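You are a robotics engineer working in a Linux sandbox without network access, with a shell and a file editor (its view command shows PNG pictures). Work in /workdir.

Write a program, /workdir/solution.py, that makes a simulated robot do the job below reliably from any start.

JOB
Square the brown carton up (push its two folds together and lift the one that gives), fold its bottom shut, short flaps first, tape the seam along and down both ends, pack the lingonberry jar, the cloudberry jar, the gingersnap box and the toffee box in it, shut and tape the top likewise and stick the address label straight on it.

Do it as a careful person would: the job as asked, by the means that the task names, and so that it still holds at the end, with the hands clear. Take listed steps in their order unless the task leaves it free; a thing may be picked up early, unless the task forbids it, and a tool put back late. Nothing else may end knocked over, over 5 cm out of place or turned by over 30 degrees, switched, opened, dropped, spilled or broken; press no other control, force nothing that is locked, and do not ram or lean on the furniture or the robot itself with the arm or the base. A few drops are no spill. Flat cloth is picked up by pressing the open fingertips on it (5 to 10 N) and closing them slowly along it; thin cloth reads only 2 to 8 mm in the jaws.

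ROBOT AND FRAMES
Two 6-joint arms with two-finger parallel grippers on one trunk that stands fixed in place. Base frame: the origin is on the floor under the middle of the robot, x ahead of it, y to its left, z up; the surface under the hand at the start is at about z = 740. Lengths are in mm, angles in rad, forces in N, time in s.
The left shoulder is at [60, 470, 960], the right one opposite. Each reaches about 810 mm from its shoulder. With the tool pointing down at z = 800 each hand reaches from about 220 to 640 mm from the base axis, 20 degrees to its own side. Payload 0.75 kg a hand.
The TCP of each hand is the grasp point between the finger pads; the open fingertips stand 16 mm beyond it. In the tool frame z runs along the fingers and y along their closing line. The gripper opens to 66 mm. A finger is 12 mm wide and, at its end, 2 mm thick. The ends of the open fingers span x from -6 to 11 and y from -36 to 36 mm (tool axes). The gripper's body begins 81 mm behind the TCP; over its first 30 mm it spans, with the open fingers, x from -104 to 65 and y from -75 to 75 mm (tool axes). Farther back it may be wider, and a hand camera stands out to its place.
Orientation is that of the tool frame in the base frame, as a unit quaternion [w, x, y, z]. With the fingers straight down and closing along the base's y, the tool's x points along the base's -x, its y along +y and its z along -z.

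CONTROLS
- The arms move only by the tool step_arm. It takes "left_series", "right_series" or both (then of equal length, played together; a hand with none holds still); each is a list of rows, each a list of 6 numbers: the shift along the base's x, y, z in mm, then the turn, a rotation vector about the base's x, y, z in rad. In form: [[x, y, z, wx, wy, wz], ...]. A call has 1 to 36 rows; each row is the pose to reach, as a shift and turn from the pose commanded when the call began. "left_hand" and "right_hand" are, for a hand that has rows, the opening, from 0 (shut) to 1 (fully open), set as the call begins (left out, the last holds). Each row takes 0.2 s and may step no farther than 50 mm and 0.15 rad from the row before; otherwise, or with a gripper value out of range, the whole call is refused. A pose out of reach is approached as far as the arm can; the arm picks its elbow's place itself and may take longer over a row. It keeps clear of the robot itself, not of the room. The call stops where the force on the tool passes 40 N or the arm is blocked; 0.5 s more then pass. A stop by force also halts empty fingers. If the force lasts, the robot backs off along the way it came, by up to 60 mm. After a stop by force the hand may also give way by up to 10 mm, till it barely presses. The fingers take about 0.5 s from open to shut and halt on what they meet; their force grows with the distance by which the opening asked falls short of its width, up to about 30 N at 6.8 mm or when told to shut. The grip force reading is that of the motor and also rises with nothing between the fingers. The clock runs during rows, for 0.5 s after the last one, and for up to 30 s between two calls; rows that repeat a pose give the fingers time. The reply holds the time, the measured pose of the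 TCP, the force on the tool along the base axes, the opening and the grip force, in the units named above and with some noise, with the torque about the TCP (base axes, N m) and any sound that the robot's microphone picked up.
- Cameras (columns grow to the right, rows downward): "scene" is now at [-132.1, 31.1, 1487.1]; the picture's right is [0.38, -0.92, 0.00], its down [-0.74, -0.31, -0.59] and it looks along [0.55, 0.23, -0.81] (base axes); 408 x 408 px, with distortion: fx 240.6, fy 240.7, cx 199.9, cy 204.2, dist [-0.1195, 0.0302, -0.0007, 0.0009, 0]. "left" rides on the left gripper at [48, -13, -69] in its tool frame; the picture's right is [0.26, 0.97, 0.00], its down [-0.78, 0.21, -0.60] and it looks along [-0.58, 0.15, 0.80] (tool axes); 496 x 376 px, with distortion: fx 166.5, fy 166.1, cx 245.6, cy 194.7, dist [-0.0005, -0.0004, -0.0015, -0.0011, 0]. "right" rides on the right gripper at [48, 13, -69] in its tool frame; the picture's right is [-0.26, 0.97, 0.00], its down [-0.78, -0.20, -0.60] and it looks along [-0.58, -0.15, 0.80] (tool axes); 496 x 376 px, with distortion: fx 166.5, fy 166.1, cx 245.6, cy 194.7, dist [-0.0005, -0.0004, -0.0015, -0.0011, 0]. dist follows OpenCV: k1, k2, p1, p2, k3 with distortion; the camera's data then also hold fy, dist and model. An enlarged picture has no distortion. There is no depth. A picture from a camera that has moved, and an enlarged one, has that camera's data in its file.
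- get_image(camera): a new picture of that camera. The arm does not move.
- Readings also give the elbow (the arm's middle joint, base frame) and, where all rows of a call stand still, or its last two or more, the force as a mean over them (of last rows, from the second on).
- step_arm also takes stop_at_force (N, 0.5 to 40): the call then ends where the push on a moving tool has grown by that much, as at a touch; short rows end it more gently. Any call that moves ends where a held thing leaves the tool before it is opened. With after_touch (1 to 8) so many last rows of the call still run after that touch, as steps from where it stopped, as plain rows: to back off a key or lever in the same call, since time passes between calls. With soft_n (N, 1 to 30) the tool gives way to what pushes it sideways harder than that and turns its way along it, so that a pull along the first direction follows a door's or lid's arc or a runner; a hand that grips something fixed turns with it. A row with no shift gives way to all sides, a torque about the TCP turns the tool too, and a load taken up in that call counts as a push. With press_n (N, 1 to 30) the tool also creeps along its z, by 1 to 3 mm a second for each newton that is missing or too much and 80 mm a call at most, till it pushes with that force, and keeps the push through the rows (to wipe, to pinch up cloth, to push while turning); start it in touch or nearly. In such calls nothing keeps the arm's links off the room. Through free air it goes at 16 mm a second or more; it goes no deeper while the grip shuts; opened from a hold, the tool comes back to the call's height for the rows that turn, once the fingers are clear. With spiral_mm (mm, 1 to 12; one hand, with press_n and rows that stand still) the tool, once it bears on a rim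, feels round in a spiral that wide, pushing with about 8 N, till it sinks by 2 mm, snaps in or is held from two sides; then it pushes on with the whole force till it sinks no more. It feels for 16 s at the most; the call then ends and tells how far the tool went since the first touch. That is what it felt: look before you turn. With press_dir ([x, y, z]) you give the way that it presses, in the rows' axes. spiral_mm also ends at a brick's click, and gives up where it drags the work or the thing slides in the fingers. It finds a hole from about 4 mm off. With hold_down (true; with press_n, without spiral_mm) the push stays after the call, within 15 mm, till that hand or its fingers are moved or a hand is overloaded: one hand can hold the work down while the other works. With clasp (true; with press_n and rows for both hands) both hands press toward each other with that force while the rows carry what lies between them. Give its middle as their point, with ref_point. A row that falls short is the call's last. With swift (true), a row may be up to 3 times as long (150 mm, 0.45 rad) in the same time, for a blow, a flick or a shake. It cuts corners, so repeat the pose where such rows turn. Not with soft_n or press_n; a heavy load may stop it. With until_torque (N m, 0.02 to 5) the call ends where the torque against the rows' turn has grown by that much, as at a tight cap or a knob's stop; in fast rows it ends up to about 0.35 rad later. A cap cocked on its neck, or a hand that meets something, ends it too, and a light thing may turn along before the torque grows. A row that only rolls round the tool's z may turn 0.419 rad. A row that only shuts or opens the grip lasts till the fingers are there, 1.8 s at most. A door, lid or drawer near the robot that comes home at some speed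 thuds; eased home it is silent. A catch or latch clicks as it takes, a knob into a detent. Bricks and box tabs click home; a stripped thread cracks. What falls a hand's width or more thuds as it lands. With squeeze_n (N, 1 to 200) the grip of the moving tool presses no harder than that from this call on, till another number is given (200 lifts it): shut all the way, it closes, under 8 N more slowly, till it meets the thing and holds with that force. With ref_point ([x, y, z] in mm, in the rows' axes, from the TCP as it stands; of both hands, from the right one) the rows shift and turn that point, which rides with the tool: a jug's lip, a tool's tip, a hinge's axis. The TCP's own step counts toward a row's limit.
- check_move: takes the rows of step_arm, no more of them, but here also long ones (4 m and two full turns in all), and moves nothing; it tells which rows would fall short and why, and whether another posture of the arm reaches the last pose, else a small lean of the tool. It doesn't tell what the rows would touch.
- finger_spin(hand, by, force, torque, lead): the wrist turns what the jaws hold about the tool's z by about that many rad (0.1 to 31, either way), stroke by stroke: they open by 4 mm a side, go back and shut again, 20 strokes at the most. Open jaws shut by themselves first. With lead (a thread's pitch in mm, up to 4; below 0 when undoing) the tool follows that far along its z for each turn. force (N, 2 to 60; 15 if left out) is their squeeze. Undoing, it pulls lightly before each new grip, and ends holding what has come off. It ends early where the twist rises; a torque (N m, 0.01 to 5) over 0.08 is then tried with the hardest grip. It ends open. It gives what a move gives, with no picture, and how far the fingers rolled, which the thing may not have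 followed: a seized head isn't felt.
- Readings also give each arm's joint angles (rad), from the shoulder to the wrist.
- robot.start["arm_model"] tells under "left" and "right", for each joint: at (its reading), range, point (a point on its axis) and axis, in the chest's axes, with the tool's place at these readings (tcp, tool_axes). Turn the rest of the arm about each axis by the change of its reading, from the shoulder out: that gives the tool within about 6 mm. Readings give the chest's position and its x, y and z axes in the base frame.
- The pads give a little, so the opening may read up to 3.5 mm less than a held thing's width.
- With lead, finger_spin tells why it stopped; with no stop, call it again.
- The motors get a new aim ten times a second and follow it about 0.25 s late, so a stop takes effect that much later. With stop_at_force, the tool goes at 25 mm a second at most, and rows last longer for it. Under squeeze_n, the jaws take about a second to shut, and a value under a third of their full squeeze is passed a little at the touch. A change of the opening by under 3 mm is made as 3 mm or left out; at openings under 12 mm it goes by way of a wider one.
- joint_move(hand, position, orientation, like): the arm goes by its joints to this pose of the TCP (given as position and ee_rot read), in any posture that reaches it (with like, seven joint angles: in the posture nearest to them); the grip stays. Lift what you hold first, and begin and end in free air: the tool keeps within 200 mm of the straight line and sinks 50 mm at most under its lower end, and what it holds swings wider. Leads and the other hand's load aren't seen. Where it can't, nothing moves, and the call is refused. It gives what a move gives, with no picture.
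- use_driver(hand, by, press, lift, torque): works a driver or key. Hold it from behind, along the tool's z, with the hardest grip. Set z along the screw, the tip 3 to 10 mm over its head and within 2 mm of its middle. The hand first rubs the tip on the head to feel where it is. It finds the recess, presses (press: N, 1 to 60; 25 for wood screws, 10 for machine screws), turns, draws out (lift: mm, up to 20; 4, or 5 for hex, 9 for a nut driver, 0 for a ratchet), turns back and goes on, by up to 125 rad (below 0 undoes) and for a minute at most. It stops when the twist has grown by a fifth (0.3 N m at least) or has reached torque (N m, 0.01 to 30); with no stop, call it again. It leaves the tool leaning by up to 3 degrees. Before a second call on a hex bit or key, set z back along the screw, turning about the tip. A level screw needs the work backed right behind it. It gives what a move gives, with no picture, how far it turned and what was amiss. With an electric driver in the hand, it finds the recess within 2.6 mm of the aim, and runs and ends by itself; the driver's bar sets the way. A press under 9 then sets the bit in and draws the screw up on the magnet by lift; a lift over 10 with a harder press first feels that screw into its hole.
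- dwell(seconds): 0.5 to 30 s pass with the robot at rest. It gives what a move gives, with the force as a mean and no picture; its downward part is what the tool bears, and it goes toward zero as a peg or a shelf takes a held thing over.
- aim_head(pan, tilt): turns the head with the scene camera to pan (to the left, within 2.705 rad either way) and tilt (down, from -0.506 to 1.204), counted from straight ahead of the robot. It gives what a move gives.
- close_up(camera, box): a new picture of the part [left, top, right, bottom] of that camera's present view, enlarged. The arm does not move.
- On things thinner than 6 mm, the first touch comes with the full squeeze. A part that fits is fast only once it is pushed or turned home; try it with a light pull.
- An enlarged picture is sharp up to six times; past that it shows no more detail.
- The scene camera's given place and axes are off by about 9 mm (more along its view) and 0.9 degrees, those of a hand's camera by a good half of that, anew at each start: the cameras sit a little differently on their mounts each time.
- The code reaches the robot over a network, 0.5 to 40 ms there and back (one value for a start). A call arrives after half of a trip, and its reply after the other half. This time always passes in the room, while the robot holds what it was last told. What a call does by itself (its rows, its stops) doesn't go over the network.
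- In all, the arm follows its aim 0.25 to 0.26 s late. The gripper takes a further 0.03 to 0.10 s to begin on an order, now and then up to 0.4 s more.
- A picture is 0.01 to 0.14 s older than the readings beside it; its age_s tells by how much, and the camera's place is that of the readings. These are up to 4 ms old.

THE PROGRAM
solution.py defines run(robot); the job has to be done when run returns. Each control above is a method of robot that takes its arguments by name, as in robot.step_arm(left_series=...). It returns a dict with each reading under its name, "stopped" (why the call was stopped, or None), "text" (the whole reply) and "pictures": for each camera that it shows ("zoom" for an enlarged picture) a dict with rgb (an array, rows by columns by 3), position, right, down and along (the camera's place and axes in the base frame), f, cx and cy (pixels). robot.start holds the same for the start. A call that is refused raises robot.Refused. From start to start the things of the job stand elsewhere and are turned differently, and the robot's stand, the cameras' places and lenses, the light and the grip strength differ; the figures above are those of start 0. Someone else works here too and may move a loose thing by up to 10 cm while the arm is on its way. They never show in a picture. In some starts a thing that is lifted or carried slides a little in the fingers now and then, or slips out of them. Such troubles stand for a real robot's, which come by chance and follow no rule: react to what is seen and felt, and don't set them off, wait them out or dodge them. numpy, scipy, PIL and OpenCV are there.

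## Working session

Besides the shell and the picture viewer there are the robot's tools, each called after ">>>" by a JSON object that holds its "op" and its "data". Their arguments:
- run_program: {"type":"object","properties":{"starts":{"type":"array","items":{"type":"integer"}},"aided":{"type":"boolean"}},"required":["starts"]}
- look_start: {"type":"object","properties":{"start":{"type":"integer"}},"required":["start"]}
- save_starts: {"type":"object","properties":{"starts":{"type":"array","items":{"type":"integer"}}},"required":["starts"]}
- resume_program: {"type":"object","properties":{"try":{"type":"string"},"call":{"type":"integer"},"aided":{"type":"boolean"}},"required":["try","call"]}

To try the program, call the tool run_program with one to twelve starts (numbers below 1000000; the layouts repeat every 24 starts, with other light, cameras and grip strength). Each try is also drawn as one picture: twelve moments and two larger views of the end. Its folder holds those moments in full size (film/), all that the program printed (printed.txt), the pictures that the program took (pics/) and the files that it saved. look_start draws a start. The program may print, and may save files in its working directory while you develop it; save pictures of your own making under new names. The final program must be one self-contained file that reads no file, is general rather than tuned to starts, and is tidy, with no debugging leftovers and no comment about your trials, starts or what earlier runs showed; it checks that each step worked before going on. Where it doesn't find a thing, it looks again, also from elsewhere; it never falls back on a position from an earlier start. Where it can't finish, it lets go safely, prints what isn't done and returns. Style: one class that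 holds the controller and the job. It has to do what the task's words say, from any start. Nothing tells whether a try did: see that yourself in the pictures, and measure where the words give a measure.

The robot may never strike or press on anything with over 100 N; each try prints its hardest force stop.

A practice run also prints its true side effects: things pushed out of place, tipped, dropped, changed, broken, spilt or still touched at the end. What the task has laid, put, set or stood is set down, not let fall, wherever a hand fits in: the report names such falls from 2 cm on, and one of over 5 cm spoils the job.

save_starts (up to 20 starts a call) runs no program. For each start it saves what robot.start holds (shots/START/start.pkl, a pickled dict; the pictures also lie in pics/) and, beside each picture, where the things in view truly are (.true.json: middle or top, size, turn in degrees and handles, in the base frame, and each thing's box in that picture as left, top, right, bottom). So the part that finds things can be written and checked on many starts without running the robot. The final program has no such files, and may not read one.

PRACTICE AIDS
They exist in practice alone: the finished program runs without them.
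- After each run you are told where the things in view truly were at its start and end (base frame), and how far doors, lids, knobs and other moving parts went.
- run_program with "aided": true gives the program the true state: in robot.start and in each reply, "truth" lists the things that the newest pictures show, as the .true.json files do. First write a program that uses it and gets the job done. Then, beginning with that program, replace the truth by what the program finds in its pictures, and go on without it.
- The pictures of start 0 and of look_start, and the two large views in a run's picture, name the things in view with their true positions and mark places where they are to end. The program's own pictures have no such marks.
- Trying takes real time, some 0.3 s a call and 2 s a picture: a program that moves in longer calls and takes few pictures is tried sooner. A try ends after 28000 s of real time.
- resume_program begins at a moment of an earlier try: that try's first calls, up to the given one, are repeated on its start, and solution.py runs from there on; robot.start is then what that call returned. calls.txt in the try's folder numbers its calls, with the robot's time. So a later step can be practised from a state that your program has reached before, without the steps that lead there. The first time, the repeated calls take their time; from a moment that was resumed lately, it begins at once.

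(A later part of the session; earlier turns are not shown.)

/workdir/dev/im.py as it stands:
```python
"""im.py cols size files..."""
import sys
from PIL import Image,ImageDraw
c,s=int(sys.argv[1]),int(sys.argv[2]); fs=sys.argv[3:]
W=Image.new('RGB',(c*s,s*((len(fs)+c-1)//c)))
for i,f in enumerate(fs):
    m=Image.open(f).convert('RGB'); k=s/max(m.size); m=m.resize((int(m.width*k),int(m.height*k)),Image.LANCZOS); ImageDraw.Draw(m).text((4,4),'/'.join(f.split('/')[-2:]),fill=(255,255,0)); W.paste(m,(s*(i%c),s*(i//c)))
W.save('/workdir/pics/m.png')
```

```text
truly, at the end (base frame, mm): brown carton middle [412.0, -86.0, 792.0], turned -55.0 degrees; lingonberry jar middle [332.0, -147.0, 776.0], turned -46.0 degrees; address label middle [333.0, -143.0, 845.0], turned -144.0 degrees; blue tape gun middle [452.0, -546.0, 769.0], turned 10.0 degrees; brown carton right top flap middle [393.0, -185.0, 839.0], turned to 89.9 degrees (shut 90.0, open 0.0); brown carton right wall middle [415.0, -214.0, 792.0], turned to 87.2 degrees (shut 90.0, open 0.0); brown carton back top flap middle [328.0, -154.0, 843.0], turned to 90.2 degrees (shut 90.0, open 0.0)
truly, parts that move: brown carton left wall turns from 90 (shut) to 0 (open) degrees: 2 at the start, 2 to 135.1 on the way, 87.2 at the end; brown carton left bottom flap turns from 90 (shut) to 0 (open) degrees: 0 at the start, 0 to 157.7 on the way, 89.7 at the end; brown carton front bottom flap turns from 90 (shut) to 0 (open) degrees: 0 at the start, -1.5 to 90.4 on the way, 90 at the end; brown carton left top flap turns from 90 (shut) to 0 (open) degrees: 0 at the start, 0 to 132.6 on the way, 89.9 at the end; brown carton back wall turns from 90 (shut) to 0 (open) degrees: 178 at the start, 45 to 178 on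 the way, 92.8 at the end; brown carton front top flap turns from 90 (shut) to 0 (open) degrees: 0 at the start, -104.4 to 90.7 on the way, 90.2 at the end; brown carton back bottom flap turns from 90 (shut) to 0 (open) degrees: 0 at the start, -1.5 to 90.4 on the way, 90 at the end; brown carton back top flap turns from 90 (shut) to 0 (open) degrees: 0 at the start, -112.9 to 90.4 on the way, 90.2 at the end
END

start 223: the program ran to its end; ended at 1178 s after 599 calls; force stops 1, the hardest at 40 N; side effects: none; picture: runs/126_start223/film.png
truly, at the start (base frame, mm): brown carton middle [352.0, -208.0, 742.0], turned -103.0 degrees; lingonberry jar middle [360.0, 133.0, 781.0], turned -94.0 degrees; brown carton inside top [309.0, -198.0, 813.0], turned -103.0 degrees; cloudberry jar middle [352.0, 23.0, 781.0], turned -94.0 degrees; gingersnap box middle [273.0, 139.0, 768.0], turned -94.0 degrees; toffee box middle [265.0, 29.0, 765.0], turned -94.0 degrees; address label middle [467.0, 62.0, 815.0], turned -88.0 degrees; preserve board middle [314.0, 81.0, 744.0], turned -94.0 degrees; label feeder middle [493.0, 63.0, 777.0], turned -88.0 degrees; brown carton left bottom flap middle [278.0, -161.0, 748.0], turned to 0.0 degrees (shut 90.0, open 0.0); brown carton left wall middle [359.0, -179.0, 748.0], turned to 2.0 degrees (shut 90.0, open 0.0); brown carton front bottom flap middle [268.0, -189.0, 742.0], turned to 0.0 degrees (shut 90.0, open 0.0); brown carton left top flap middle [439.0, -196.0, 748.0], turned to 0.0 degrees (shut 90.0, open 0.0); brown carton back bottom flap middle [238.0, -326.0, 751.0], turned to 0.0 degrees (shut 90.0, open 0.0); brown carton back wall middle [322.0, -344.0, 751.0], turned to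 178.0 degrees (shut 90.0, open 0.0); brown carton front top flap middle [437.0, -227.0, 742.0], turned to 0.0 degrees (shut 90.0, open 0.0)
truly, at the end (base frame, mm): brown carton middle [417.0, -99.0, 792.0], turned -57.0 degrees; lingonberry jar middle [333.0, -163.0, 776.0], turned -49.0 degrees; address label middle [339.0, -154.0, 845.0], turned -147.0 degrees; blue tape gun middle [377.0, -582.0, 769.0], turned 8.0 degrees; brown carton right top flap middle [394.0, -197.0, 839.0], turned to 90.0 degrees (shut 90.0, open 0.0); brown carton right wall middle [415.0, -226.0, 792.0], turned to 87.3 degrees (shut 90.0, open 0.0); brown carton back top flap middle [330.0, -163.0, 843.0], turned to 90.3 degrees (shut 90.0, open 0.0); brown carton back wall middle [301.0, -183.0, 792.0], turned to 92.7 degrees (shut 90.0, open 0.0)
truly, parts that move: brown carton left bottom flap turns from 90 (shut) to 0 (open) degrees: 0 at the start, 0 to 154.2 on the way, 89.7 at the end; brown carton left wall turns from 90 (shut) to 0 (open) degrees: 2 at the start, 2 to 135.1 on the way, 87.3 at the end; brown carton front bottom flap turns from 90 (shut) to 0 (open) degrees: 0 at the start, -1.5 to 90.5 on the way, 90 at the end; brown carton left top flap turns from 90 (shut) to 0 (open) degrees: 0 at the start, 0 to 136 on the way, 90 at the end; brown carton back bottom flap turns from 90 (shut) to 0 (open) degrees: 0 at the start, -1.5 to 90.7 on the way, 90 at the end; brown carton back wall turns from 90 (shut) to 0 (open) degrees: 178 at the start, 45 to 178 on the way, 92.7 at the end; brown carton front top flap turns from 90 (shut) to 0 (open) degrees: 0 at the start, -114.1 to 90.7 on the way, 90.2 at the end; brown carton back top flap turns from 90 (shut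) to 0 (open) degrees: 0 at the start, -112.1 to 90.4 on the way, 90.3 at the end
END

start 225: the program ran to its end; ended at 1251 s after 682 calls; force stops 1, the hardest at 40 N; side effects: none; picture: runs/126_start225/film.png
truly, at the start (base frame, mm): brown carton middle [360.0, -170.0, 742.0], turned -90.0 degrees; lingonberry jar middle [289.0, 81.0, 781.0], turned 88.0 degrees; brown carton inside top [315.0, -170.0, 813.0], turned -90.0 degrees; cloudberry jar middle [293.0, 191.0, 781.0], turned 88.0 degrees; gingersnap box middle [376.0, 78.0, 768.0], turned 88.0 degrees; toffee box middle [380.0, 188.0, 765.0], turned 88.0 degrees; address label middle [484.0, 130.0, 815.0], turned -90.0 degrees; preserve board middle [333.0, 135.0, 744.0], turned 88.0 degrees; label feeder middle [510.0, 130.0, 777.0], turned -90.0 degrees; brown carton back wall middle [360.0, -310.0, 751.0], turned to 178.0 degrees (shut 90.0, open 0.0); brown carton left wall middle [360.0, -140.0, 748.0], turned to 2.0 degrees (shut 90.0, open 0.0); brown carton left bottom flap middle [278.0, -140.0, 748.0], turned to 0.0 degrees (shut 90.0, open 0.0); brown carton back bottom flap middle [274.0, -310.0, 751.0], turned to 0.0 degrees (shut 90.0, open 0.0); brown carton left top flap middle [442.0, -140.0, 748.0], turned to 0.0 degrees (shut 90.0, open 0.0); brown carton front bottom flap middle [274.0, -170.0, 742.0], turned to 0.0 degrees (shut 90.0, open 0.0); brown carton back top flap middle [446.0, -310.0, 751.0], turned to 0.0 degrees (shut 90.0, open 0.0)
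truly, at the end (base frame, mm): brown carton middle [419.0, -87.0, 792.0], turned -54.0 degrees; lingonberry jar middle [340.0, -148.0, 776.0], turned 149.0 degrees; address label middle [339.0, -141.0, 845.0], turned -143.0 degrees; blue tape gun middle [377.0, -509.0, 769.0], turned 4.0 degrees; brown carton right top flap middle [401.0, -186.0, 839.0], turned to 89.9 degrees (shut 90.0, open 0.0); brown carton back top flap middle [335.0, -155.0, 843.0], turned to 90.2 degrees (shut 90.0, open 0.0); brown carton right wall middle [423.0, -214.0, 792.0], turned to 87.8 degrees (shut 90.0, open 0.0)
truly, parts that move: brown carton back wall turns from 90 (shut) to 0 (open) degrees: 178 at the start, 45 to 178 on the way, 92.2 at the end; brown carton left wall turns from 90 (shut) to 0 (open) degrees: 2 at the start, 2 to 135.1 on the way, 87.8 at the end; brown carton left bottom flap turns from 90 (shut) to 0 (open) degrees: 0 at the start, -1.5 to 152.5 on the way, 89.7 at the end; brown carton back bottom flap turns from 90 (shut) to 0 (open) degrees: 0 at the start, -1.8 to 90.5 on the way, 90 at the end; brown carton left top flap turns from 90 (shut) to 0 (open) degrees: 0 at the start, 0 to 130.8 on the way, 89.9 at the end; brown carton front bottom flap turns from 90 (shut) to 0 (open) degrees: 0 at the start, -1.6 to 90.4 on the way, 90 at the end; brown carton back top flap turns from 90 (shut) to 0 (open) degrees: 0 at the start, -112 to 90.4 on the way, 90.2 at the end; brown carton front top flap turns from 90 (shut) to 0 (open) degrees: 0 at the start, -103.2 to 90.8 on the way, 90.2 at the end
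END

start 202: the program ran to its end; ended at 1119 s after 578 calls; force stops 0; side effects: none; picture: runs/126_start202/film.png
truly, at the start (base frame, mm): brown carton middle [390.0, -224.0, 742.0], turned -64.0 degrees; lingonberry jar middle [351.0, 146.0, 781.0], turned -93.0 degrees; brown carton inside top [350.0, -244.0, 813.0], turned -64.0 degrees; cloudberry jar middle [346.0, 37.0, 781.0], turned -93.0 degrees; gingersnap box middle [264.0, 150.0, 768.0], turned -93.0 degrees; toffee box middle [259.0, 40.0, 765.0], turned -93.0 degrees; address label middle [458.0, 92.0, 815.0], turned -87.0 degrees; label feeder middle [484.0, 93.0, 777.0], turned -87.0 degrees; preserve board middle [306.0, 93.0, 744.0], turned -93.0 degrees; brown carton left bottom flap middle [302.0, -234.0, 748.0], turned to 0.0 degrees (shut 90.0, open 0.0); brown carton left wall middle [376.0, -197.0, 748.0], turned to 2.0 degrees (shut 90.0, open 0.0); brown carton front bottom flap middle [312.0, -262.0, 742.0], turned to 0.0 degrees (shut 90.0, open 0.0); brown carton left top flap middle [450.0, -161.0, 748.0], turned to 0.0 degrees (shut 90.0, open 0.0); brown carton front top flap middle [467.0, -186.0, 742.0], turned to 0.0 degrees (shut 90.0, open 0.0); brown carton back bottom flap middle [374.0, -388.0, 751.0], turned to 0.0 degrees (shut 90.0, open 0.0); brown carton back wall middle [452.0, -349.0, 751.0], turned to 178.0 degrees (shut 90.0, open 0.0)
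truly, at the end (base frame, mm): brown carton middle [405.0, -104.0, 792.0], turned -56.0 degrees; lingonberry jar middle [322.0, -166.0, 776.0], turned -42.0 degrees; address label middle [322.0, -157.0, 845.0], turned -145.0 degrees; blue tape gun middle [425.0, -594.0, 769.0], turned 4.0 degrees; brown carton right top flap middle [383.0, -203.0, 839.0], turned to 90.0 degrees (shut 90.0, open 0.0); brown carton right wall middle [405.0, -231.0, 792.0], turned to 87.3 degrees (shut 90.0, open 0.0); brown carton back top flap middle [319.0, -170.0, 843.0], turned to 90.3 degrees (shut 90.0, open 0.0); brown carton back wall middle [290.0, -190.0, 792.0], turned to 92.7 degrees (shut 90.0, open 0.0)
truly, parts that move: brown carton left bottom flap turns from 90 (shut) to 0 (open) degrees: 0 at the start, 0 to 145.8 on the way, 89.7 at the end; brown carton left wall turns from 90 (shut) to 0 (open) degrees: 2 at the start, 2 to 135.1 on the way, 87.3 at the end; brown carton front bottom flap turns from 90 (shut) to 0 (open) degrees: 0 at the start, -1.5 to 90.4 on the way, 90 at the end; brown carton left top flap turns from 90 (shut) to 0 (open) degrees: 0 at the start, 0 to 128.6 on the way, 90 at the end; brown carton front top flap turns from 90 (shut) to 0 (open) degrees: 0 at the start, -100.3 to 90.7 on the way, 90.2 at the end; brown carton back bottom flap turns from 90 (shut) to 0 (open) degrees: 0 at the start, -1.5 to 90.5 on the way, 90 at the end; brown carton back wall turns from 90 (shut) to 0 (open) degrees: 178 at the start, 45 to 178 on the way, 92.7 at the end; brown carton back top flap turns from 90 (shut) to 0 (open) degrees: 0 at the start, -113.6 to 90.4 on the way, 90.3 at the end
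END

start 203: the program ran to its end; ended at 465 s after 299 calls; force stops 1, the hardest at 52 N; side effects: parcel gun was pushed out of place; picture: runs/126_start203/film.png
truly, at the start (base frame, mm): brown carton middle [335.0, -137.0, 742.0], turned -113.0 degrees; lingonberry jar middle [312.0, 190.0, 781.0], turned -89.0 degrees; brown carton inside top [294.0, -120.0, 813.0], turned -113.0 degrees; cloudberry jar middle [314.0, 80.0, 781.0], turned -89.0 degrees; gingersnap box middle [225.0, 189.0, 768.0], turned -89.0 degrees; toffee box middle [227.0, 79.0, 765.0], turned -89.0 degrees; address label middle [427.0, 140.0, 815.0], turned -93.0 degrees; brown carton left bottom flap middle [271.0, -77.0, 748.0], turned to 0.0 degrees (shut 90.0, open 0.0); brown carton front bottom flap middle [255.0, -103.0, 742.0], turned to 0.0 degrees (shut 90.0, open 0.0); brown carton left wall middle [346.0, -109.0, 748.0], turned to 2.0 degrees (shut 90.0, open 0.0); preserve board middle [271.0, 134.0, 744.0], turned -89.0 degrees; brown carton left top flap middle [422.0, -141.0, 748.0], turned to 0.0 degrees (shut 90.0, open 0.0); label feeder middle [452.0, 138.0, 777.0], turned -93.0 degrees; brown carton back bottom flap middle [201.0, -232.0, 751.0], turned to 0.0 degrees (shut 90.0, open 0.0); brown carton front top flap middle [414.0, -171.0, 742.0], turned to 0.0 degrees (shut 90.0, open 0.0); brown carton back wall middle [280.0, -266.0, 751.0], turned to 178.0 degrees (shut 90.0, open 0.0)
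truly, at the end (base frame, mm): brown carton middle [419.0, -146.0, 742.0], turned -109.0 degrees; lingonberry jar middle [312.0, 190.0, 781.0], turned -89.0 degrees; brown carton inside top [377.0, -132.0, 813.0], turned -109.0 degrees; cloudberry jar middle [314.0, 80.0, 781.0], turned -89.0 degrees; gingersnap box middle [225.0, 189.0, 768.0], turned -89.0 degrees; toffee box middle [227.0, 79.0, 765.0], turned -89.0 degrees; address label middle [427.0, 140.0, 815.0], turned -93.0 degrees; blue tape gun middle [431.0, -469.0, 769.0], turned -3.0 degrees; brown carton right wall middle [363.0, -307.0, 744.0], turned to 2.0 degrees (shut 90.0, open 0.0); brown carton right bottom flap middle [285.0, -280.0, 744.0], turned to 0.0 degrees (shut 90.0, open 0.0); brown carton back wall middle [373.0, -278.0, 751.0], turned to 178.0 degrees (shut 90.0, open 0.0); brown carton back top flap middle [454.0, -307.0, 751.0], turned to -0.0 degrees (shut 90.0, open 0.0); yellow t-shirt middle [557.0, -669.0, 781.0], its own corners (two of the hem, then the upper outer ends) [[561.0, -733.0, 745.0], [561.0, -680.0, 745.0], [660.0, -649.0, 745.0], [481.0, -726.0, 745.0]], the middle of its top edge [568.0, -604.0, 746.0], 18% lying open; brown carton back bottom flap middle [291.0, -250.0, 750.0], turned to 0.3 degrees (shut 90.0, open 0.0)
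truly, parts that move: brown carton left bottom flap turns from 90 (shut) to 0 (open) degrees: 0 at the start, 0 to 0.2 on the way, 0.1 at the end; brown carton front bottom flap turns from 90 (shut) to 0 (open) degrees: 0 at the start, 0 to 0.1 on the way, 0.1 at the end; brown carton left wall turns from 90 (shut) to 0 (open) degrees: 2 at the start, 2 to 12.9 on the way, 2 at the end; brown carton left top flap turns from 90 (shut) to 0 (open) degrees: 0 at the start, 0 to 0.1 on the way, 0.1 at the end; brown carton back bottom flap turns from 90 (shut) to 0 (open) degrees: 0 at the start, 0 to 0.4 on the way, 0.3 at the end; brown carton front top flap turns from 90 (shut) to 0 (open) degrees: 0 at the start, -0.1 to 0.3 on the way, 0.1 at the end; brown carton back wall turns from 90 (shut) to 0 (open) degrees: 178 at the start, 167.1 to 178 on the way, 178 at the end; brown carton back top flap turns from 90 (shut) to 0 (open) degrees: 0 at the start, -0.4 to 0.1 on the way, -0 at the end
END

start 209: the program ran to its end; ended at 1214 s after 630 calls; force stops 0; side effects: none; picture: runs/126_start209/film.png
truly, at the start (base frame, mm): brown carton middle [320.0, -175.0, 742.0], turned -73.0 degrees; lingonberry jar middle [326.0, 196.0, 781.0], turned -87.0 degrees; brown carton inside top [277.0, -189.0, 813.0], turned -73.0 degrees; cloudberry jar middle [331.0, 86.0, 781.0], turned -87.0 degrees; gingersnap box middle [239.0, 192.0, 768.0], turned -87.0 degrees; toffee box middle [244.0, 83.0, 765.0], turned -87.0 degrees; address label middle [446.0, 111.0, 815.0], turned -115.0 degrees; brown carton back wall middle [361.0, -309.0, 751.0], turned to 178.0 degrees (shut 90.0, open 0.0); brown carton left wall middle [311.0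, -147.0, 748.0], turned to 2.0 degrees (shut 90.0, open 0.0); brown carton back top flap middle [444.0, -283.0, 751.0], turned to 0.0 degrees (shut 90.0, open 0.0); brown carton front top flap middle [402.0, -150.0, 742.0], turned to 0.0 degrees (shut 90.0, open 0.0); brown carton left top flap middle [389.0, -122.0, 748.0], turned to 0.0 degrees (shut 90.0, open 0.0); brown carton back bottom flap middle [279.0, -335.0, 751.0], turned to 0.0 degrees (shut 90.0, open 0.0); brown carton front bottom flap middle [237.0, -201.0, 742.0], turned to 0.0 degrees (shut 90.0, open 0.0); brown carton left bottom flap middle [232.0, -171.0, 748.0], turned to 0.0 degrees (shut 90.0, open 0.0); preserve board middle [286.0, 139.0, 744.0], turned -87.0 degrees
truly, at the end (base frame, mm): brown carton middle [409.0, -77.0, 792.0], turned -55.0 degrees; cloudberry jar middle [329.0, -138.0, 776.0], turned -101.0 degrees; address label middle [330.0, -130.0, 845.0], turned -145.0 degrees; blue tape gun middle [352.0, -565.0, 769.0], turned 19.0 degrees; brown carton right top flap middle [389.0, -175.0, 839.0], turned to 90.0 degrees (shut 90.0, open 0.0); brown carton right wall middle [411.0, -204.0, 792.0], turned to 87.2 degrees (shut 90.0, open 0.0); brown carton back top flap middle [325.0, -144.0, 843.0], turned to 90.3 degrees (shut 90.0, open 0.0)
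truly, parts that move: brown carton back wall turns from 90 (shut) to 0 (open) degrees: 178 at the start, 45 to 178 on the way, 92.8 at the end; brown carton left wall turns from 90 (shut) to 0 (open) degrees: 2 at the start, 2 to 135.1 on the way, 87.2 at the end; brown carton back top flap turns from 90 (shut) to 0 (open) degrees: 0 at the start, -112.7 to 90.4 on the way, 90.3 at the end; brown carton front top flap turns from 90 (shut) to 0 (open) degrees: 0 at the start, -106.2 to 90.8 on the way, 90.2 at the end; brown carton left top flap turns from 90 (shut) to 0 (open) degrees: 0 at the start, 0 to 135.2 on the way, 90 at the end; brown carton back bottom flap turns from 90 (shut) to 0 (open) degrees: 0 at the start, -1.5 to 90.5 on the way, 90 at the end; brown carton front bottom flap turns from 90 (shut) to 0 (open) degrees: 0 at the start, -2.4 to 90.4 on the way, 90 at the end; brown carton left bottom flap turns from 90 (shut) to 0 (open) degrees: 0 at the start, 0 to 154.4 on the way, 89.7 at the end
END

start 210: the program ran to its end; ended at 1138 s after 595 calls; force stops 0; side effects: none; picture: runs/126_start210/film.png
truly, at the start (base frame, mm): brown carton middle [403.0, -3.0, 742.0], turned -100.0 degrees; lingonberry jar middle [371.0, 348.0, 781.0], turned -89.0 degrees; brown carton inside top [359.0, 4.0, 813.0], turned -100.0 degrees; cloudberry jar middle [373.0, 238.0, 781.0], turned -89.0 degrees; gingersnap box middle [284.0, 346.0, 768.0], turned -89.0 degrees; toffee box middle [286.0, 236.0, 765.0], turned -89.0 degrees; address label middle [515.0, 246.0, 815.0], turned -110.0 degrees; brown carton left bottom flap middle [327.0, 41.0, 748.0], turned to 0.0 degrees (shut 90.0, open 0.0); brown carton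 front bottom flap middle [318.0, 12.0, 742.0], turned to 0.0 degrees (shut 90.0, open 0.0); brown carton back bottom flap middle [294.0, -126.0, 751.0], turned to 0.0 degrees (shut 90.0, open 0.0); brown carton left wall middle [408.0, 27.0, 748.0], turned to 2.0 degrees (shut 90.0, open 0.0); preserve board middle [330.0, 292.0, 744.0], turned -89.0 degrees; brown carton back wall middle [379.0, -141.0, 751.0], turned to 178.0 degrees (shut 90.0, open 0.0); label feeder middle [540.0, 237.0, 777.0], turned -110.0 degrees; brown carton left top flap middle [489.0, 13.0, 748.0], turned to 0.0 degrees (shut 90.0, open 0.0); brown carton front top flap middle [488.0, -18.0, 742.0], turned to 0.0 degrees (shut 90.0, open 0.0)
truly, at the end (base frame, mm): brown carton middle [389.0, -79.0, 792.0], turned -57.0 degrees; lingonberry jar middle [306.0, -135.0, 776.0], turned -98.0 degrees; address label middle [305.0, -132.0, 845.0], turned -147.0 degrees; preserve board middle [330.0, 292.0, 744.0], turned -89.0 degrees; blue tape gun middle [483.0, -353.0, 769.0], turned 6.0 degrees; brown carton right top flap middle [366.0, -177.0, 839.0], turned to 90.0 degrees (shut 90.0, open 0.0); brown carton right wall middle [386.0, -206.0, 792.0], turned to 87.3 degrees (shut 90.0, open 0.0); brown carton back top flap middle [302.0, -143.0, 843.0], turned to 90.3 degrees (shut 90.0, open 0.0)
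truly, parts that move: brown carton left bottom flap turns from 90 (shut) to 0 (open) degrees: 0 at the start, -2.8 to 153.1 on the way, 89.7 at the end; brown carton front bottom flap turns from 90 (shut) to 0 (open) degrees: 0 at the start, -7.4 to 90.4 on the way, 90 at the end; brown carton back bottom flap turns from 90 (shut) to 0 (open) degrees: 0 at the start, -1.1 to 90.4 on the way, 90 at the end; brown carton left wall turns from 90 (shut) to 0 (open) degrees: 2 at the start, 2 to 135.1 on the way, 87.3 at the end; brown carton back wall turns from 90 (shut) to 0 (open) degrees: 178 at the start, 45 to 178 on the way, 92.7 at the end; brown carton left top flap turns from 90 (shut) to 0 (open) degrees: 0 at the start, 0 to 131.8 on the way, 90 at the end; brown carton front top flap turns from 90 (shut) to 0 (open) degrees: 0 at the start, -104.9 to 90.7 on the way, 90.2 at the end; brown carton back top flap turns from 90 (shut) to 0 (open) degrees: 0 at the start, -113.3 to 90.4 on the way, 90.3 at the end
END

start 211: the program ran to its end; ended at 1152 s after 626 calls; force stops 0; side effects: none; picture: runs/126_start211/film.png
truly, at the start (base frame, mm): brown carton middle [380.0, 26.0, 742.0], turned -79.0 degrees; lingonberry jar middle [318.0, 361.0, 781.0], turned -88.0 degrees; brown carton inside top [336.0, 17.0, 813.0], turned -79.0 degrees; cloudberry jar middle [322.0, 251.0, 781.0], turned -88.0 degrees; gingersnap box middle [232.0, 358.0, 768.0], turned -88.0 degrees; toffee box middle [235.0, 248.0, 765.0], turned -88.0 degrees; address label middle [467.0, 262.0, 815.0], turned -111.0 degrees; brown carton left wall middle [374.0, 55.0, 748.0], turned to 2.0 degrees (shut 90.0, open 0.0); brown carton left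 bottom flap middle [293.0, 39.0, 748.0], turned to 0.0 degrees (shut 90.0, open 0.0); brown carton front bottom flap middle [295.0, 9.0, 742.0], turned to 0.0 degrees (shut 90.0, open 0.0); brown carton left top flap middle [455.0, 71.0, 748.0], turned to 0.0 degrees (shut 90.0, open 0.0); brown carton back wall middle [407.0, -111.0, 751.0], turned to 178.0 degrees (shut 90.0, open 0.0); brown carton front top flap middle [465.0, 43.0, 742.0], turned to 0.0 degrees (shut 90.0, open 0.0); brown carton back bottom flap middle [323.0, -128.0, 751.0], turned to 0.0 degrees (shut 90.0, open 0.0); brown carton back top flap middle [492.0, -95.0, 751.0], turned to 0.0 degrees (shut 90.0, open 0.0); label feeder middle [491.0, 252.0, 777.0], turned -111.0 degrees
truly, at the end (base frame, mm): brown carton middle [399.0, -69.0, 792.0], turned -59.0 degrees; lingonberry jar middle [316.0, -117.0, 776.0], turned -107.0 degrees; address label middle [312.0, -115.0, 845.0], turned -150.0 degrees; blue tape gun middle [374.0, -436.0, 769.0], turned 10.0 degrees; preserve board middle [278.0, 304.0, 744.0], turned -88.0 degrees; brown carton right top flap middle [371.0, -164.0, 839.0], turned to 89.9 degrees (shut 90.0, open 0.0); yellow t-shirt middle [607.0, -619.0, 781.0], its own corners (two of the hem, then the upper outer ends) [[611.0, -683.0, 745.0], [611.0, -630.0, 745.0], [711.0, -598.0, 745.0], [532.0, -676.0, 745.0]], the middle of its top edge [619.0, -553.0, 746.0], 18% lying open; brown carton right wall middle [390.0, -194.0, 792.0], turned to 88.7 degrees (shut 90.0, open 0.0)
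truly, parts that move: brown carton left wall turns from 90 (shut) to 0 (open) degrees: 2 at the start, 2 to 135 on the way, 88.7 at the end; brown carton left bottom flap turns from 90 (shut) to 0 (open) degrees: 0 at the start, 0 to 149 on the way, 89.7 at the end; brown carton front bottom flap turns from 90 (shut) to 0 (open) degrees: 0 at the start, -1.6 to 90.5 on the way, 90 at the end; brown carton left top flap turns from 90 (shut) to 0 (open) degrees: 0 at the start, -3.4 to 132.4 on the way, 89.9 at the end; brown carton back wall turns from 90 (shut) to 0 (open) degrees: 178 at the start, 45 to 178 on the way, 91.3 at the end; brown carton front top flap turns from 90 (shut) to 0 (open) degrees: 0 at the start, -105.5 to 91.1 on the way, 90.2 at the end; brown carton back bottom flap turns from 90 (shut) to 0 (open) degrees: 0 at the start, -1.7 to 90.7 on the way, 90 at the end; brown carton back top flap turns from 90 (shut) to 0 (open) degrees: 0 at the start, -114 to 90.6 on the way, 90.2 at the end
END

start 213: the program ran to its end; ended at 1271 s after 677 calls; force stops 1, the hardest at 40 N; side effects: none; picture: runs/126_start213/film.png
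truly, at the start (base frame, mm): brown carton middle [487.0, -205.0, 742.0], turned -75.0 degrees; lingonberry jar middle [483.0, 163.0, 781.0], turned -97.0 degrees; brown carton inside top [444.0, -216.0, 813.0], turned -75.0 degrees; cloudberry jar middle [469.0, 54.0, 781.0], turned -97.0 degrees; gingersnap box middle [397.0, 174.0, 768.0], turned -97.0 degrees; toffee box middle [383.0, 65.0, 765.0], turned -97.0 degrees; address label middle [592.0, 36.0, 815.0], turned -81.0 degrees; brown carton front bottom flap middle [403.0, -227.0, 742.0], turned to 0.0 degrees (shut 90.0, open 0.0); brown carton left bottom flap middle [400.0, -197.0, 748.0], turned to 0.0 degrees (shut 90.0, open 0.0); brown carton back bottom flap middle [439.0, -362.0, 751.0], turned to 0.0 degrees (shut 90.0, open 0.0); brown carton left wall middle [479.0, -176.0, 748.0], turned to 2.0 degrees (shut 90.0, open 0.0); brown carton back wall middle [522.0, -340.0, 751.0], turned to 178.0 degrees (shut 90.0, open 0.0); brown carton left top flap middle [559.0, -155.0, 748.0], turned to 0.0 degrees (shut 90.0, open 0.0); brown carton front top flap middle [570.0, -183.0, 742.0], turned to 0.0 degrees (shut 90.0, open 0.0); brown carton back top flap middle [606.0, -318.0, 751.0], turned to 0.0 degrees (shut 90.0, open 0.0); preserve board middle [435.0, 114.0, 744.0], turned -97.0 degrees
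truly, at the end (base frame, mm): brown carton middle [443.0, -99.0, 792.0], turned -54.0 degrees; lingonberry jar middle [364.0, -154.0, 776.0], turned -133.0 degrees; cloudberry jar middle [415.0, -123.0, 776.0], turned -97.0 degrees; toffee box middle [443.0, -175.0, 765.0], turned -147.0 degrees; address label middle [361.0, -161.0, 845.0], turned -146.0 degrees; blue tape gun middle [486.0, -535.0, 769.0], turned 6.0 degrees; brown carton right top flap middle [424.0, -198.0, 839.0], turned to 89.9 degrees (shut 90.0, open 0.0); brown carton back top flap middle [359.0, -167.0, 843.0], turned to 90.2 degrees (shut 90.0, open 0.0); brown carton right wall middle [446.0, -226.0, 792.0], turned to 87.3 degrees (shut 90.0, open 0.0); brown carton back wall middle [330.0, -188.0, 792.0], turned to 92.7 degrees (shut 90.0, open 0.0)
truly, parts that move: brown carton front bottom flap turns from 90 (shut) to 0 (open) degrees: 0 at the start, -0.4 to 90.4 on the way, 90 at the end; brown carton left bottom flap turns from 90 (shut) to 0 (open) degrees: 0 at the start, 0 to 157.1 on the way, 89.7 at the end; brown carton back bottom flap turns from 90 (shut) to 0 (open) degrees: 0 at the start, -1.3 to 90.4 on the way, 90 at the end; brown carton left wall turns from 90 (shut) to 0 (open) degrees: 2 at the start, 2 to 135.1 on the way, 87.3 at the end; brown carton back wall turns from 90 (shut) to 0 (open) degrees: 178 at the start, 45 to 178 on the way, 92.7 at the end; brown carton left top flap turns from 90 (shut) to 0 (open) degrees: 0 at the start, 0 to 133.2 on the way, 89.9 at the end; brown carton front top flap turns from 90 (shut) to 0 (open) degrees: 0 at the start, -104.5 to 90.7 on the way, 90.2 at the end; brown carton back top flap turns from 90 (shut)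 to 0 (open) degrees: 0 at the start, -109.3 to 90.4 on the way, 90.2 at the end
END
```

```bash
cd /workdir/runs; for s in 216 219 221 222 223 225 202 209 210 211 213; do echo "$s: $(grep -c Mishap 126_start$s/log.txt) $(grep 'Mishap\|STOP' 126_start$s/log.txt | cut -c1-70 | tr '\n' ';') $(tail -2 126_start$s/log.txt | head -1)"; done; cut -c1-150 126_start203/log.txt | head -70
```

```text
216: 0  The carton is packed, taped and labelled.
219: 0  The carton is packed, taped and labelled.
221: 1 STOP 350 stopped in row 7 (right hand): the held thing left the tool; ;Mishap: the toffee box has slipped out.; The carton is packed, taped and labelled.
222: 2 STOP 199 stopped in row 14 (right hand): the held thing left the tool;;Mishap: the tape gun has slipped out.;STOP 228 stopped in row 2 (right hand): the force on the tool passed i;Mishap: the carton has been moved.; The carton is packed, taped and labelled.
223: 1 STOP 85 stopped in row 4 (left hand): the force on the tool passed its;Mishap: the cloudberry jar does not go down into the carton.; The carton is packed, taped and labelled.
225: 2 Mishap: the toffee box has been moved.;STOP 467 stopped in row 15 (right hand): the force on the tool passed ;Mishap: the lingonberry jar does not go down into the carton.; The carton is packed, taped and labelled.
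202: 0  The carton is packed, taped and labelled.
209: 0  The carton is packed, taped and labelled.
210: 0  The carton is packed, taped and labelled.
211: 0  The carton is packed, taped and labelled.
213: 0 STOP 89 stopped in row 5 (left hand): the force on the tool passed its; The carton is packed, taped and labelled.
== 42 drag 56s cpu 72 plan 56
55 104s carton 450 0.62 [ 417. -149.] -124 lean 2 [-8. -3.  3.  2.] | err [-0.  1.] -0 tilt 0 lean 2 [0. 0. 0. 0.]
== 55 drag 104s cpu 73
67 123s carton 450 0.63 [ 419. -153.] -118 lean 2 [-8. -3.  3.  2.] | err [0. 1.] -0 tilt 0 lean 2 [0. 0. 0. 0.]
== 67 square_up 123s cpu 73
   pick square the carton up 4 {'left': (0, 62, 38), 'right': (0, 62, 0)}
98   opened [0.27, 0.22, 0.21]  err [20. -3.] 2 tilt 8 lean 12 [0. 0. 0. 0.]
105 180s carton 450 0.63 [ 424. -147.] -119 lean 2 [-9. -4.  4.  2.] | err [0. 1.] -0 tilt 0 lean 2 [0. 0. 0. 0.]
== 105 square_up 180s cpu 74
   pick square the carton up 2 {'left': (0, 62, 38), 'right': (0, 62, 20)}
STOP 122 stopped in row 4 (right hand): the force on the tool passed its limit at 52 N (the reading
125   opened [0.2, 0.19, 0.18]  err [0. 1.] -0 tilt 0 lean 2 [0. 0. 0. 0.]
133 226s carton 450 0.63 [ 424. -147.] -119 lean 2 [-9. -4.  3.  2.] | err [1. 1.] -0 tilt 0 lean 2 [0. 0. 0. 0.]
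== 133 square_up 226s cpu 75
   pick square the carton up 2 {'left': (-25, 66, 38), 'right': (-25, 62, 0)}
159   opened [0.24, 0.2, 0.2]  err [22. -5.] 2 tilt 12 lean 2 [0. 0. 0. 0.]
167 275s carton 450 0.65 [ 434. -137.] -120 lean 2 [-9. -4.  4.  2.] | err [0. 1.] -0 tilt 0 lean 2 [0. 0. 0. 0.]
== 167 square_up 275s cpu 76
   pick square the carton up 1 {'left': (-25, 66, 38), 'right': (-25, 62, 0)}
197   opened [0.26, 0.22, 0.21]  err [21. -5.] 2 tilt 8 lean 12 [0. 0. 0. 0.]
204 331s carton 450 0.66 [ 442. -129.] -119 lean 1 [-9. -4.  4.  3.] | err [-0.  1.] -0 tilt 0 lean 2 [0. 0. 0. 0.]
== 204 drag 331s cpu 77
218 353s carton 450 0.63 [ 429. -140.] -114 lean 2 [-7. -3.  4.  2.] | err [-0.  0.] -0 tilt 0 lean 2 [0. 0. 0. 0.]
== 218 square_up 353s cpu 78
   pick square the carton up 3 {'left': (0, 66, 38), 'right': (0, 62, 0)}
248   opened [0.25, 0.23, 0.21]  err [23. -7.] 3 tilt 9 lean 11 [0. 0. 0. 0.]
252 400s carton 450 0.64 [ 433. -133.] -114 lean 2 [-8. -3.  4.  2.] | err [0. 1.] -0 tilt 0 lean 2 [0. 0. 0. 0.]
== 252 square_up 400s cpu 79
   pick square the carton up 1 {'left': (0, 66, 38), 'right': (0, 62, 0)}
281   opened [0.28, 0.24, 0.23]  err [22. -7.] 2 tilt 8 lean 13 [0. 0. 0. 0.]
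285 447s carton 450 0.65 [ 437. -125.] -113 lean 2 [-9. -4.  4.  3.] | err [0. 1.] 1 tilt 0 lean 2 [0. 0. 0. 0.]
== 285 drag 447s cpu 79
299 465s carton 450 0.64 [ 419. -144.] -109 lean 2 [-7. -2.  4.  2.] | err [0. 0.] -0 tilt 0 lean 2 [0. 0. 0. 0.]
== 299 square_up 465s cpu 80
Not done: square the carton up, shut and tape the bottom, pack the gingersnap box, pack the toffee box, pack the lingonberry jar, pack the cloudberry 
END
```

```bash
cd /workdir/runs/126_start203; ls s*.png | tr '\n' ' '; cd /workdir/dev; D=../runs/126_start203; python3 im.py 4 380 $D/s055_carton.png $D/s067_carton.png $D/s098_up.png $D/s125_up.png $D/s159_up.png $D/s197_up.png $D/s248_up.png $D/s299_carton.png; grep -n "def square_ways" -B45 -A32 c4_shape.py
```

```text
s044_confirm.png s055_carton.png s057_confirm.png s067_carton.png s072_confirm.png s098_up.png s105_carton.png s110_confirm.png s125_up.png s133_carton.png s138_confirm.png s159_up.png s167_carton.png s172_confirm.png s197_up.png s204_carton.png s206_confirm.png s218_carton.png s220_confirm.png s248_up.png s252_carton.png s254_confirm.png s281_up.png s285_carton.png s287_confirm.png s299_carton.png 186-        """The open left hand on the shut flaps."""
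187-        return reaching(vec(x, y, top + height), facing('left', dip, skew), HEEL)
188-
189-    @staticmethod
190-    def at_seam(grasp, top, way, lean, off=0.0, y=0.0, tilt=0.0):
191-        """The right hand with the gun's roller `off` the carton's outline; at lean 0 the gun's nose points down.
192-        On the left end wall, a tilt lifts the wrist."""
193-        middle, normal = outline(top, way)
194-        axes = rx(-np.interp(lean, (35, 60), (0, tilt))) @ np.column_stack([(sin(lean), 0, -cos(lean)), (cos(lean), 0, sin(lean)), (0, -1, 0)])
195-        return carrier((middle + off * normal + vec(0, y, 0) - axes @ ROLLER, axes), grasp)
196-
197-    def cutting(self, grasp, top):
198-        """The gun so far above the tape's end that its blade has cut the tape."""
199-        return raised(self.at_seam(grasp, top, LAST, 65, 22), 150)
200-
201-    @staticmethod
202-    def at_end_wall(hand, frame, gap, roll, tilt):
203-        """The fingertips at an end wall, for a frame that lies midway between the hands and rolls with the carton.
204-        The right hand rolls along and bears the carton, so it has to stay about level: steep fingertips slip."""
205-        normal = SIDE[hand] * frame[1][:, 0]
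206-        axes = (frame[1] if hand == 'right' else rz(yaw_of(frame))) @ facing(hand, 0, 0, -SIDE[hand] * roll)
207-        if hand == 'right' and -axes[2, 0] * sin(tilt) > 0.22:
208-            tilt = math.degrees(math.asin(-0.22 / axes[2, 0]))
209-        axes = axes @ ry(tilt)
210-        return reaching(frame[0] + (END + gap) * normal, axes, leading(axes, normal, [TOE, HEEL]))
211-
212-    # ------------------------------------------------------------ the variants
213-
214-    @staticmethod
215-    def ways_of_each(carton, keys, poses):
216-        """For each hand its variants: poses(hand, *key) in the carton's floor frame, entered from above."""
217-        def ways(hand):
218-            for key in keys[hand]:
219-                path = [within(carton['floor'], p) for p in poses(hand, *key)]
220-                yield key, [raised(path[0], 55), *path]
221-        return {h: ways(h) for h in keys}
222-
223-    def drag_ways(self, carton, goal):
224-        """Fingertips press on the flat carton and drag it; it takes both hands to turn it."""
225-        frames = [relative(carton['floor'], between(carton['floor'], goal['floor'], t)) for t in np.linspace(0, 1, 5)]
226-        spots = {'left': (-40, -80), 'right': (160, 110)} if abs(yaw_of(frames[-1])) > 5 else {'right': (80,)}
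227-        frames = frames if len(spots) == 2 else [(position, np.eye(3)) for position, _ in frames]
228-        keys = {h: list(itertools.product(own, (70, 55, 45), (0, 25, 50, -25))) for h, own in spots.items()}
229-        return self.ways_of_each(carton, keys, lambda h, *key: [within(f, self.on_flat(h, *key)) for f in frames])
230-
231:    def square_ways(self, carton, shove):
232-        def ways(across):
233-            keys = {h: [(across, d, s) for s in (0, 20, 38) for d in dips] for h, dips in (('left', (66, 62)), ('right', (55, 62)))}
234-            return self.ways_of_each(carton, keys, lambda h, *key: [self.at_fold(h, *s, shove, *key) for s in stations])
235-
236-        stations = [(carton['lean'], -14)] + [s for s in ((10, 8), (30, 5), (80, 2), (110, 0), (130, 0), (146, 0)) if s[0] > carton['lean']]
237-        return tuple(map(ways, (0, -25, 25)))
238-
239-    def short_flap_ways(self, carton):
240-        return self.ways_of_each(carton, dict.fromkeys(HANDS, ((0,), (12,), (-12,), (-22,))),
241-                                 lambda h, skew: [self.at_short_flap(h, carton['top'], a, skew) for a in (-25, 30, 90, 135, 160)])
242-
243-    def long_flap_path(self, carton, hand, side, skew, dip, x=0.0):
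244-        top, start = carton['top'], min(0, carton['upper'][1 + side])
245-        stations = [(part * start, 55) for part in (1, 0.7, 0.35) if start < -12 or part == 1]
246-        stations += [(0, 55), (20, 55), (45, 55), (60, 52), (75, 50), (95, 48)]
247-        path = [self.at_long_flap(hand, top, *station, side, skew, dip) for station in stations]
248-        outside = path[0][0] + vec(0, 20 * side, -2), path[0][1]
249-        return [within(carton['floor'], (p + vec(SIDE[hand] * x, 0, 0), r)) for p, r in (raised(outside, 70), outside, *path)]
250-
251-    def astride_path(self, carton, hand, side, skew, dip):
252-        stations = ((min(0, carton['upper'][1 + side]), 55), (20, 55), (45, 54), (60, 50), (75, 46), (95, 43))
253-        path = [self.astride(hand, carton['top'], *station, side, skew, dip) for station in stations]
254-        outside = path[0][0] + vec(0, 20 * side, -2), path[0][1]
255-        return [within(carton['floor'], pose) for pose in (raised(outside, 70), outside, *path)]
256-
257-    def long_flap_ways(self, carton, hand, side):
258-        for x, dip, skew in itertools.product((0, 16, 32), (50, 60), (12, 0, 25, -12)):
259-            yield (skew, dip, x), {hand: self.long_flap_path(carton, hand, side, skew, dip, x)}
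260-
261-    def second_flap_rooms(self, carton, without=()):
262-        """For each hand and side that the long flaps may be begun with, the room for the other hand on the other side."""
263-        return {(h, side): self.room_for(self.long_flap_ways(carton, OTHER[h], -side), 0, -30, without) for side in (-1, 1) for h in HANDS}
```

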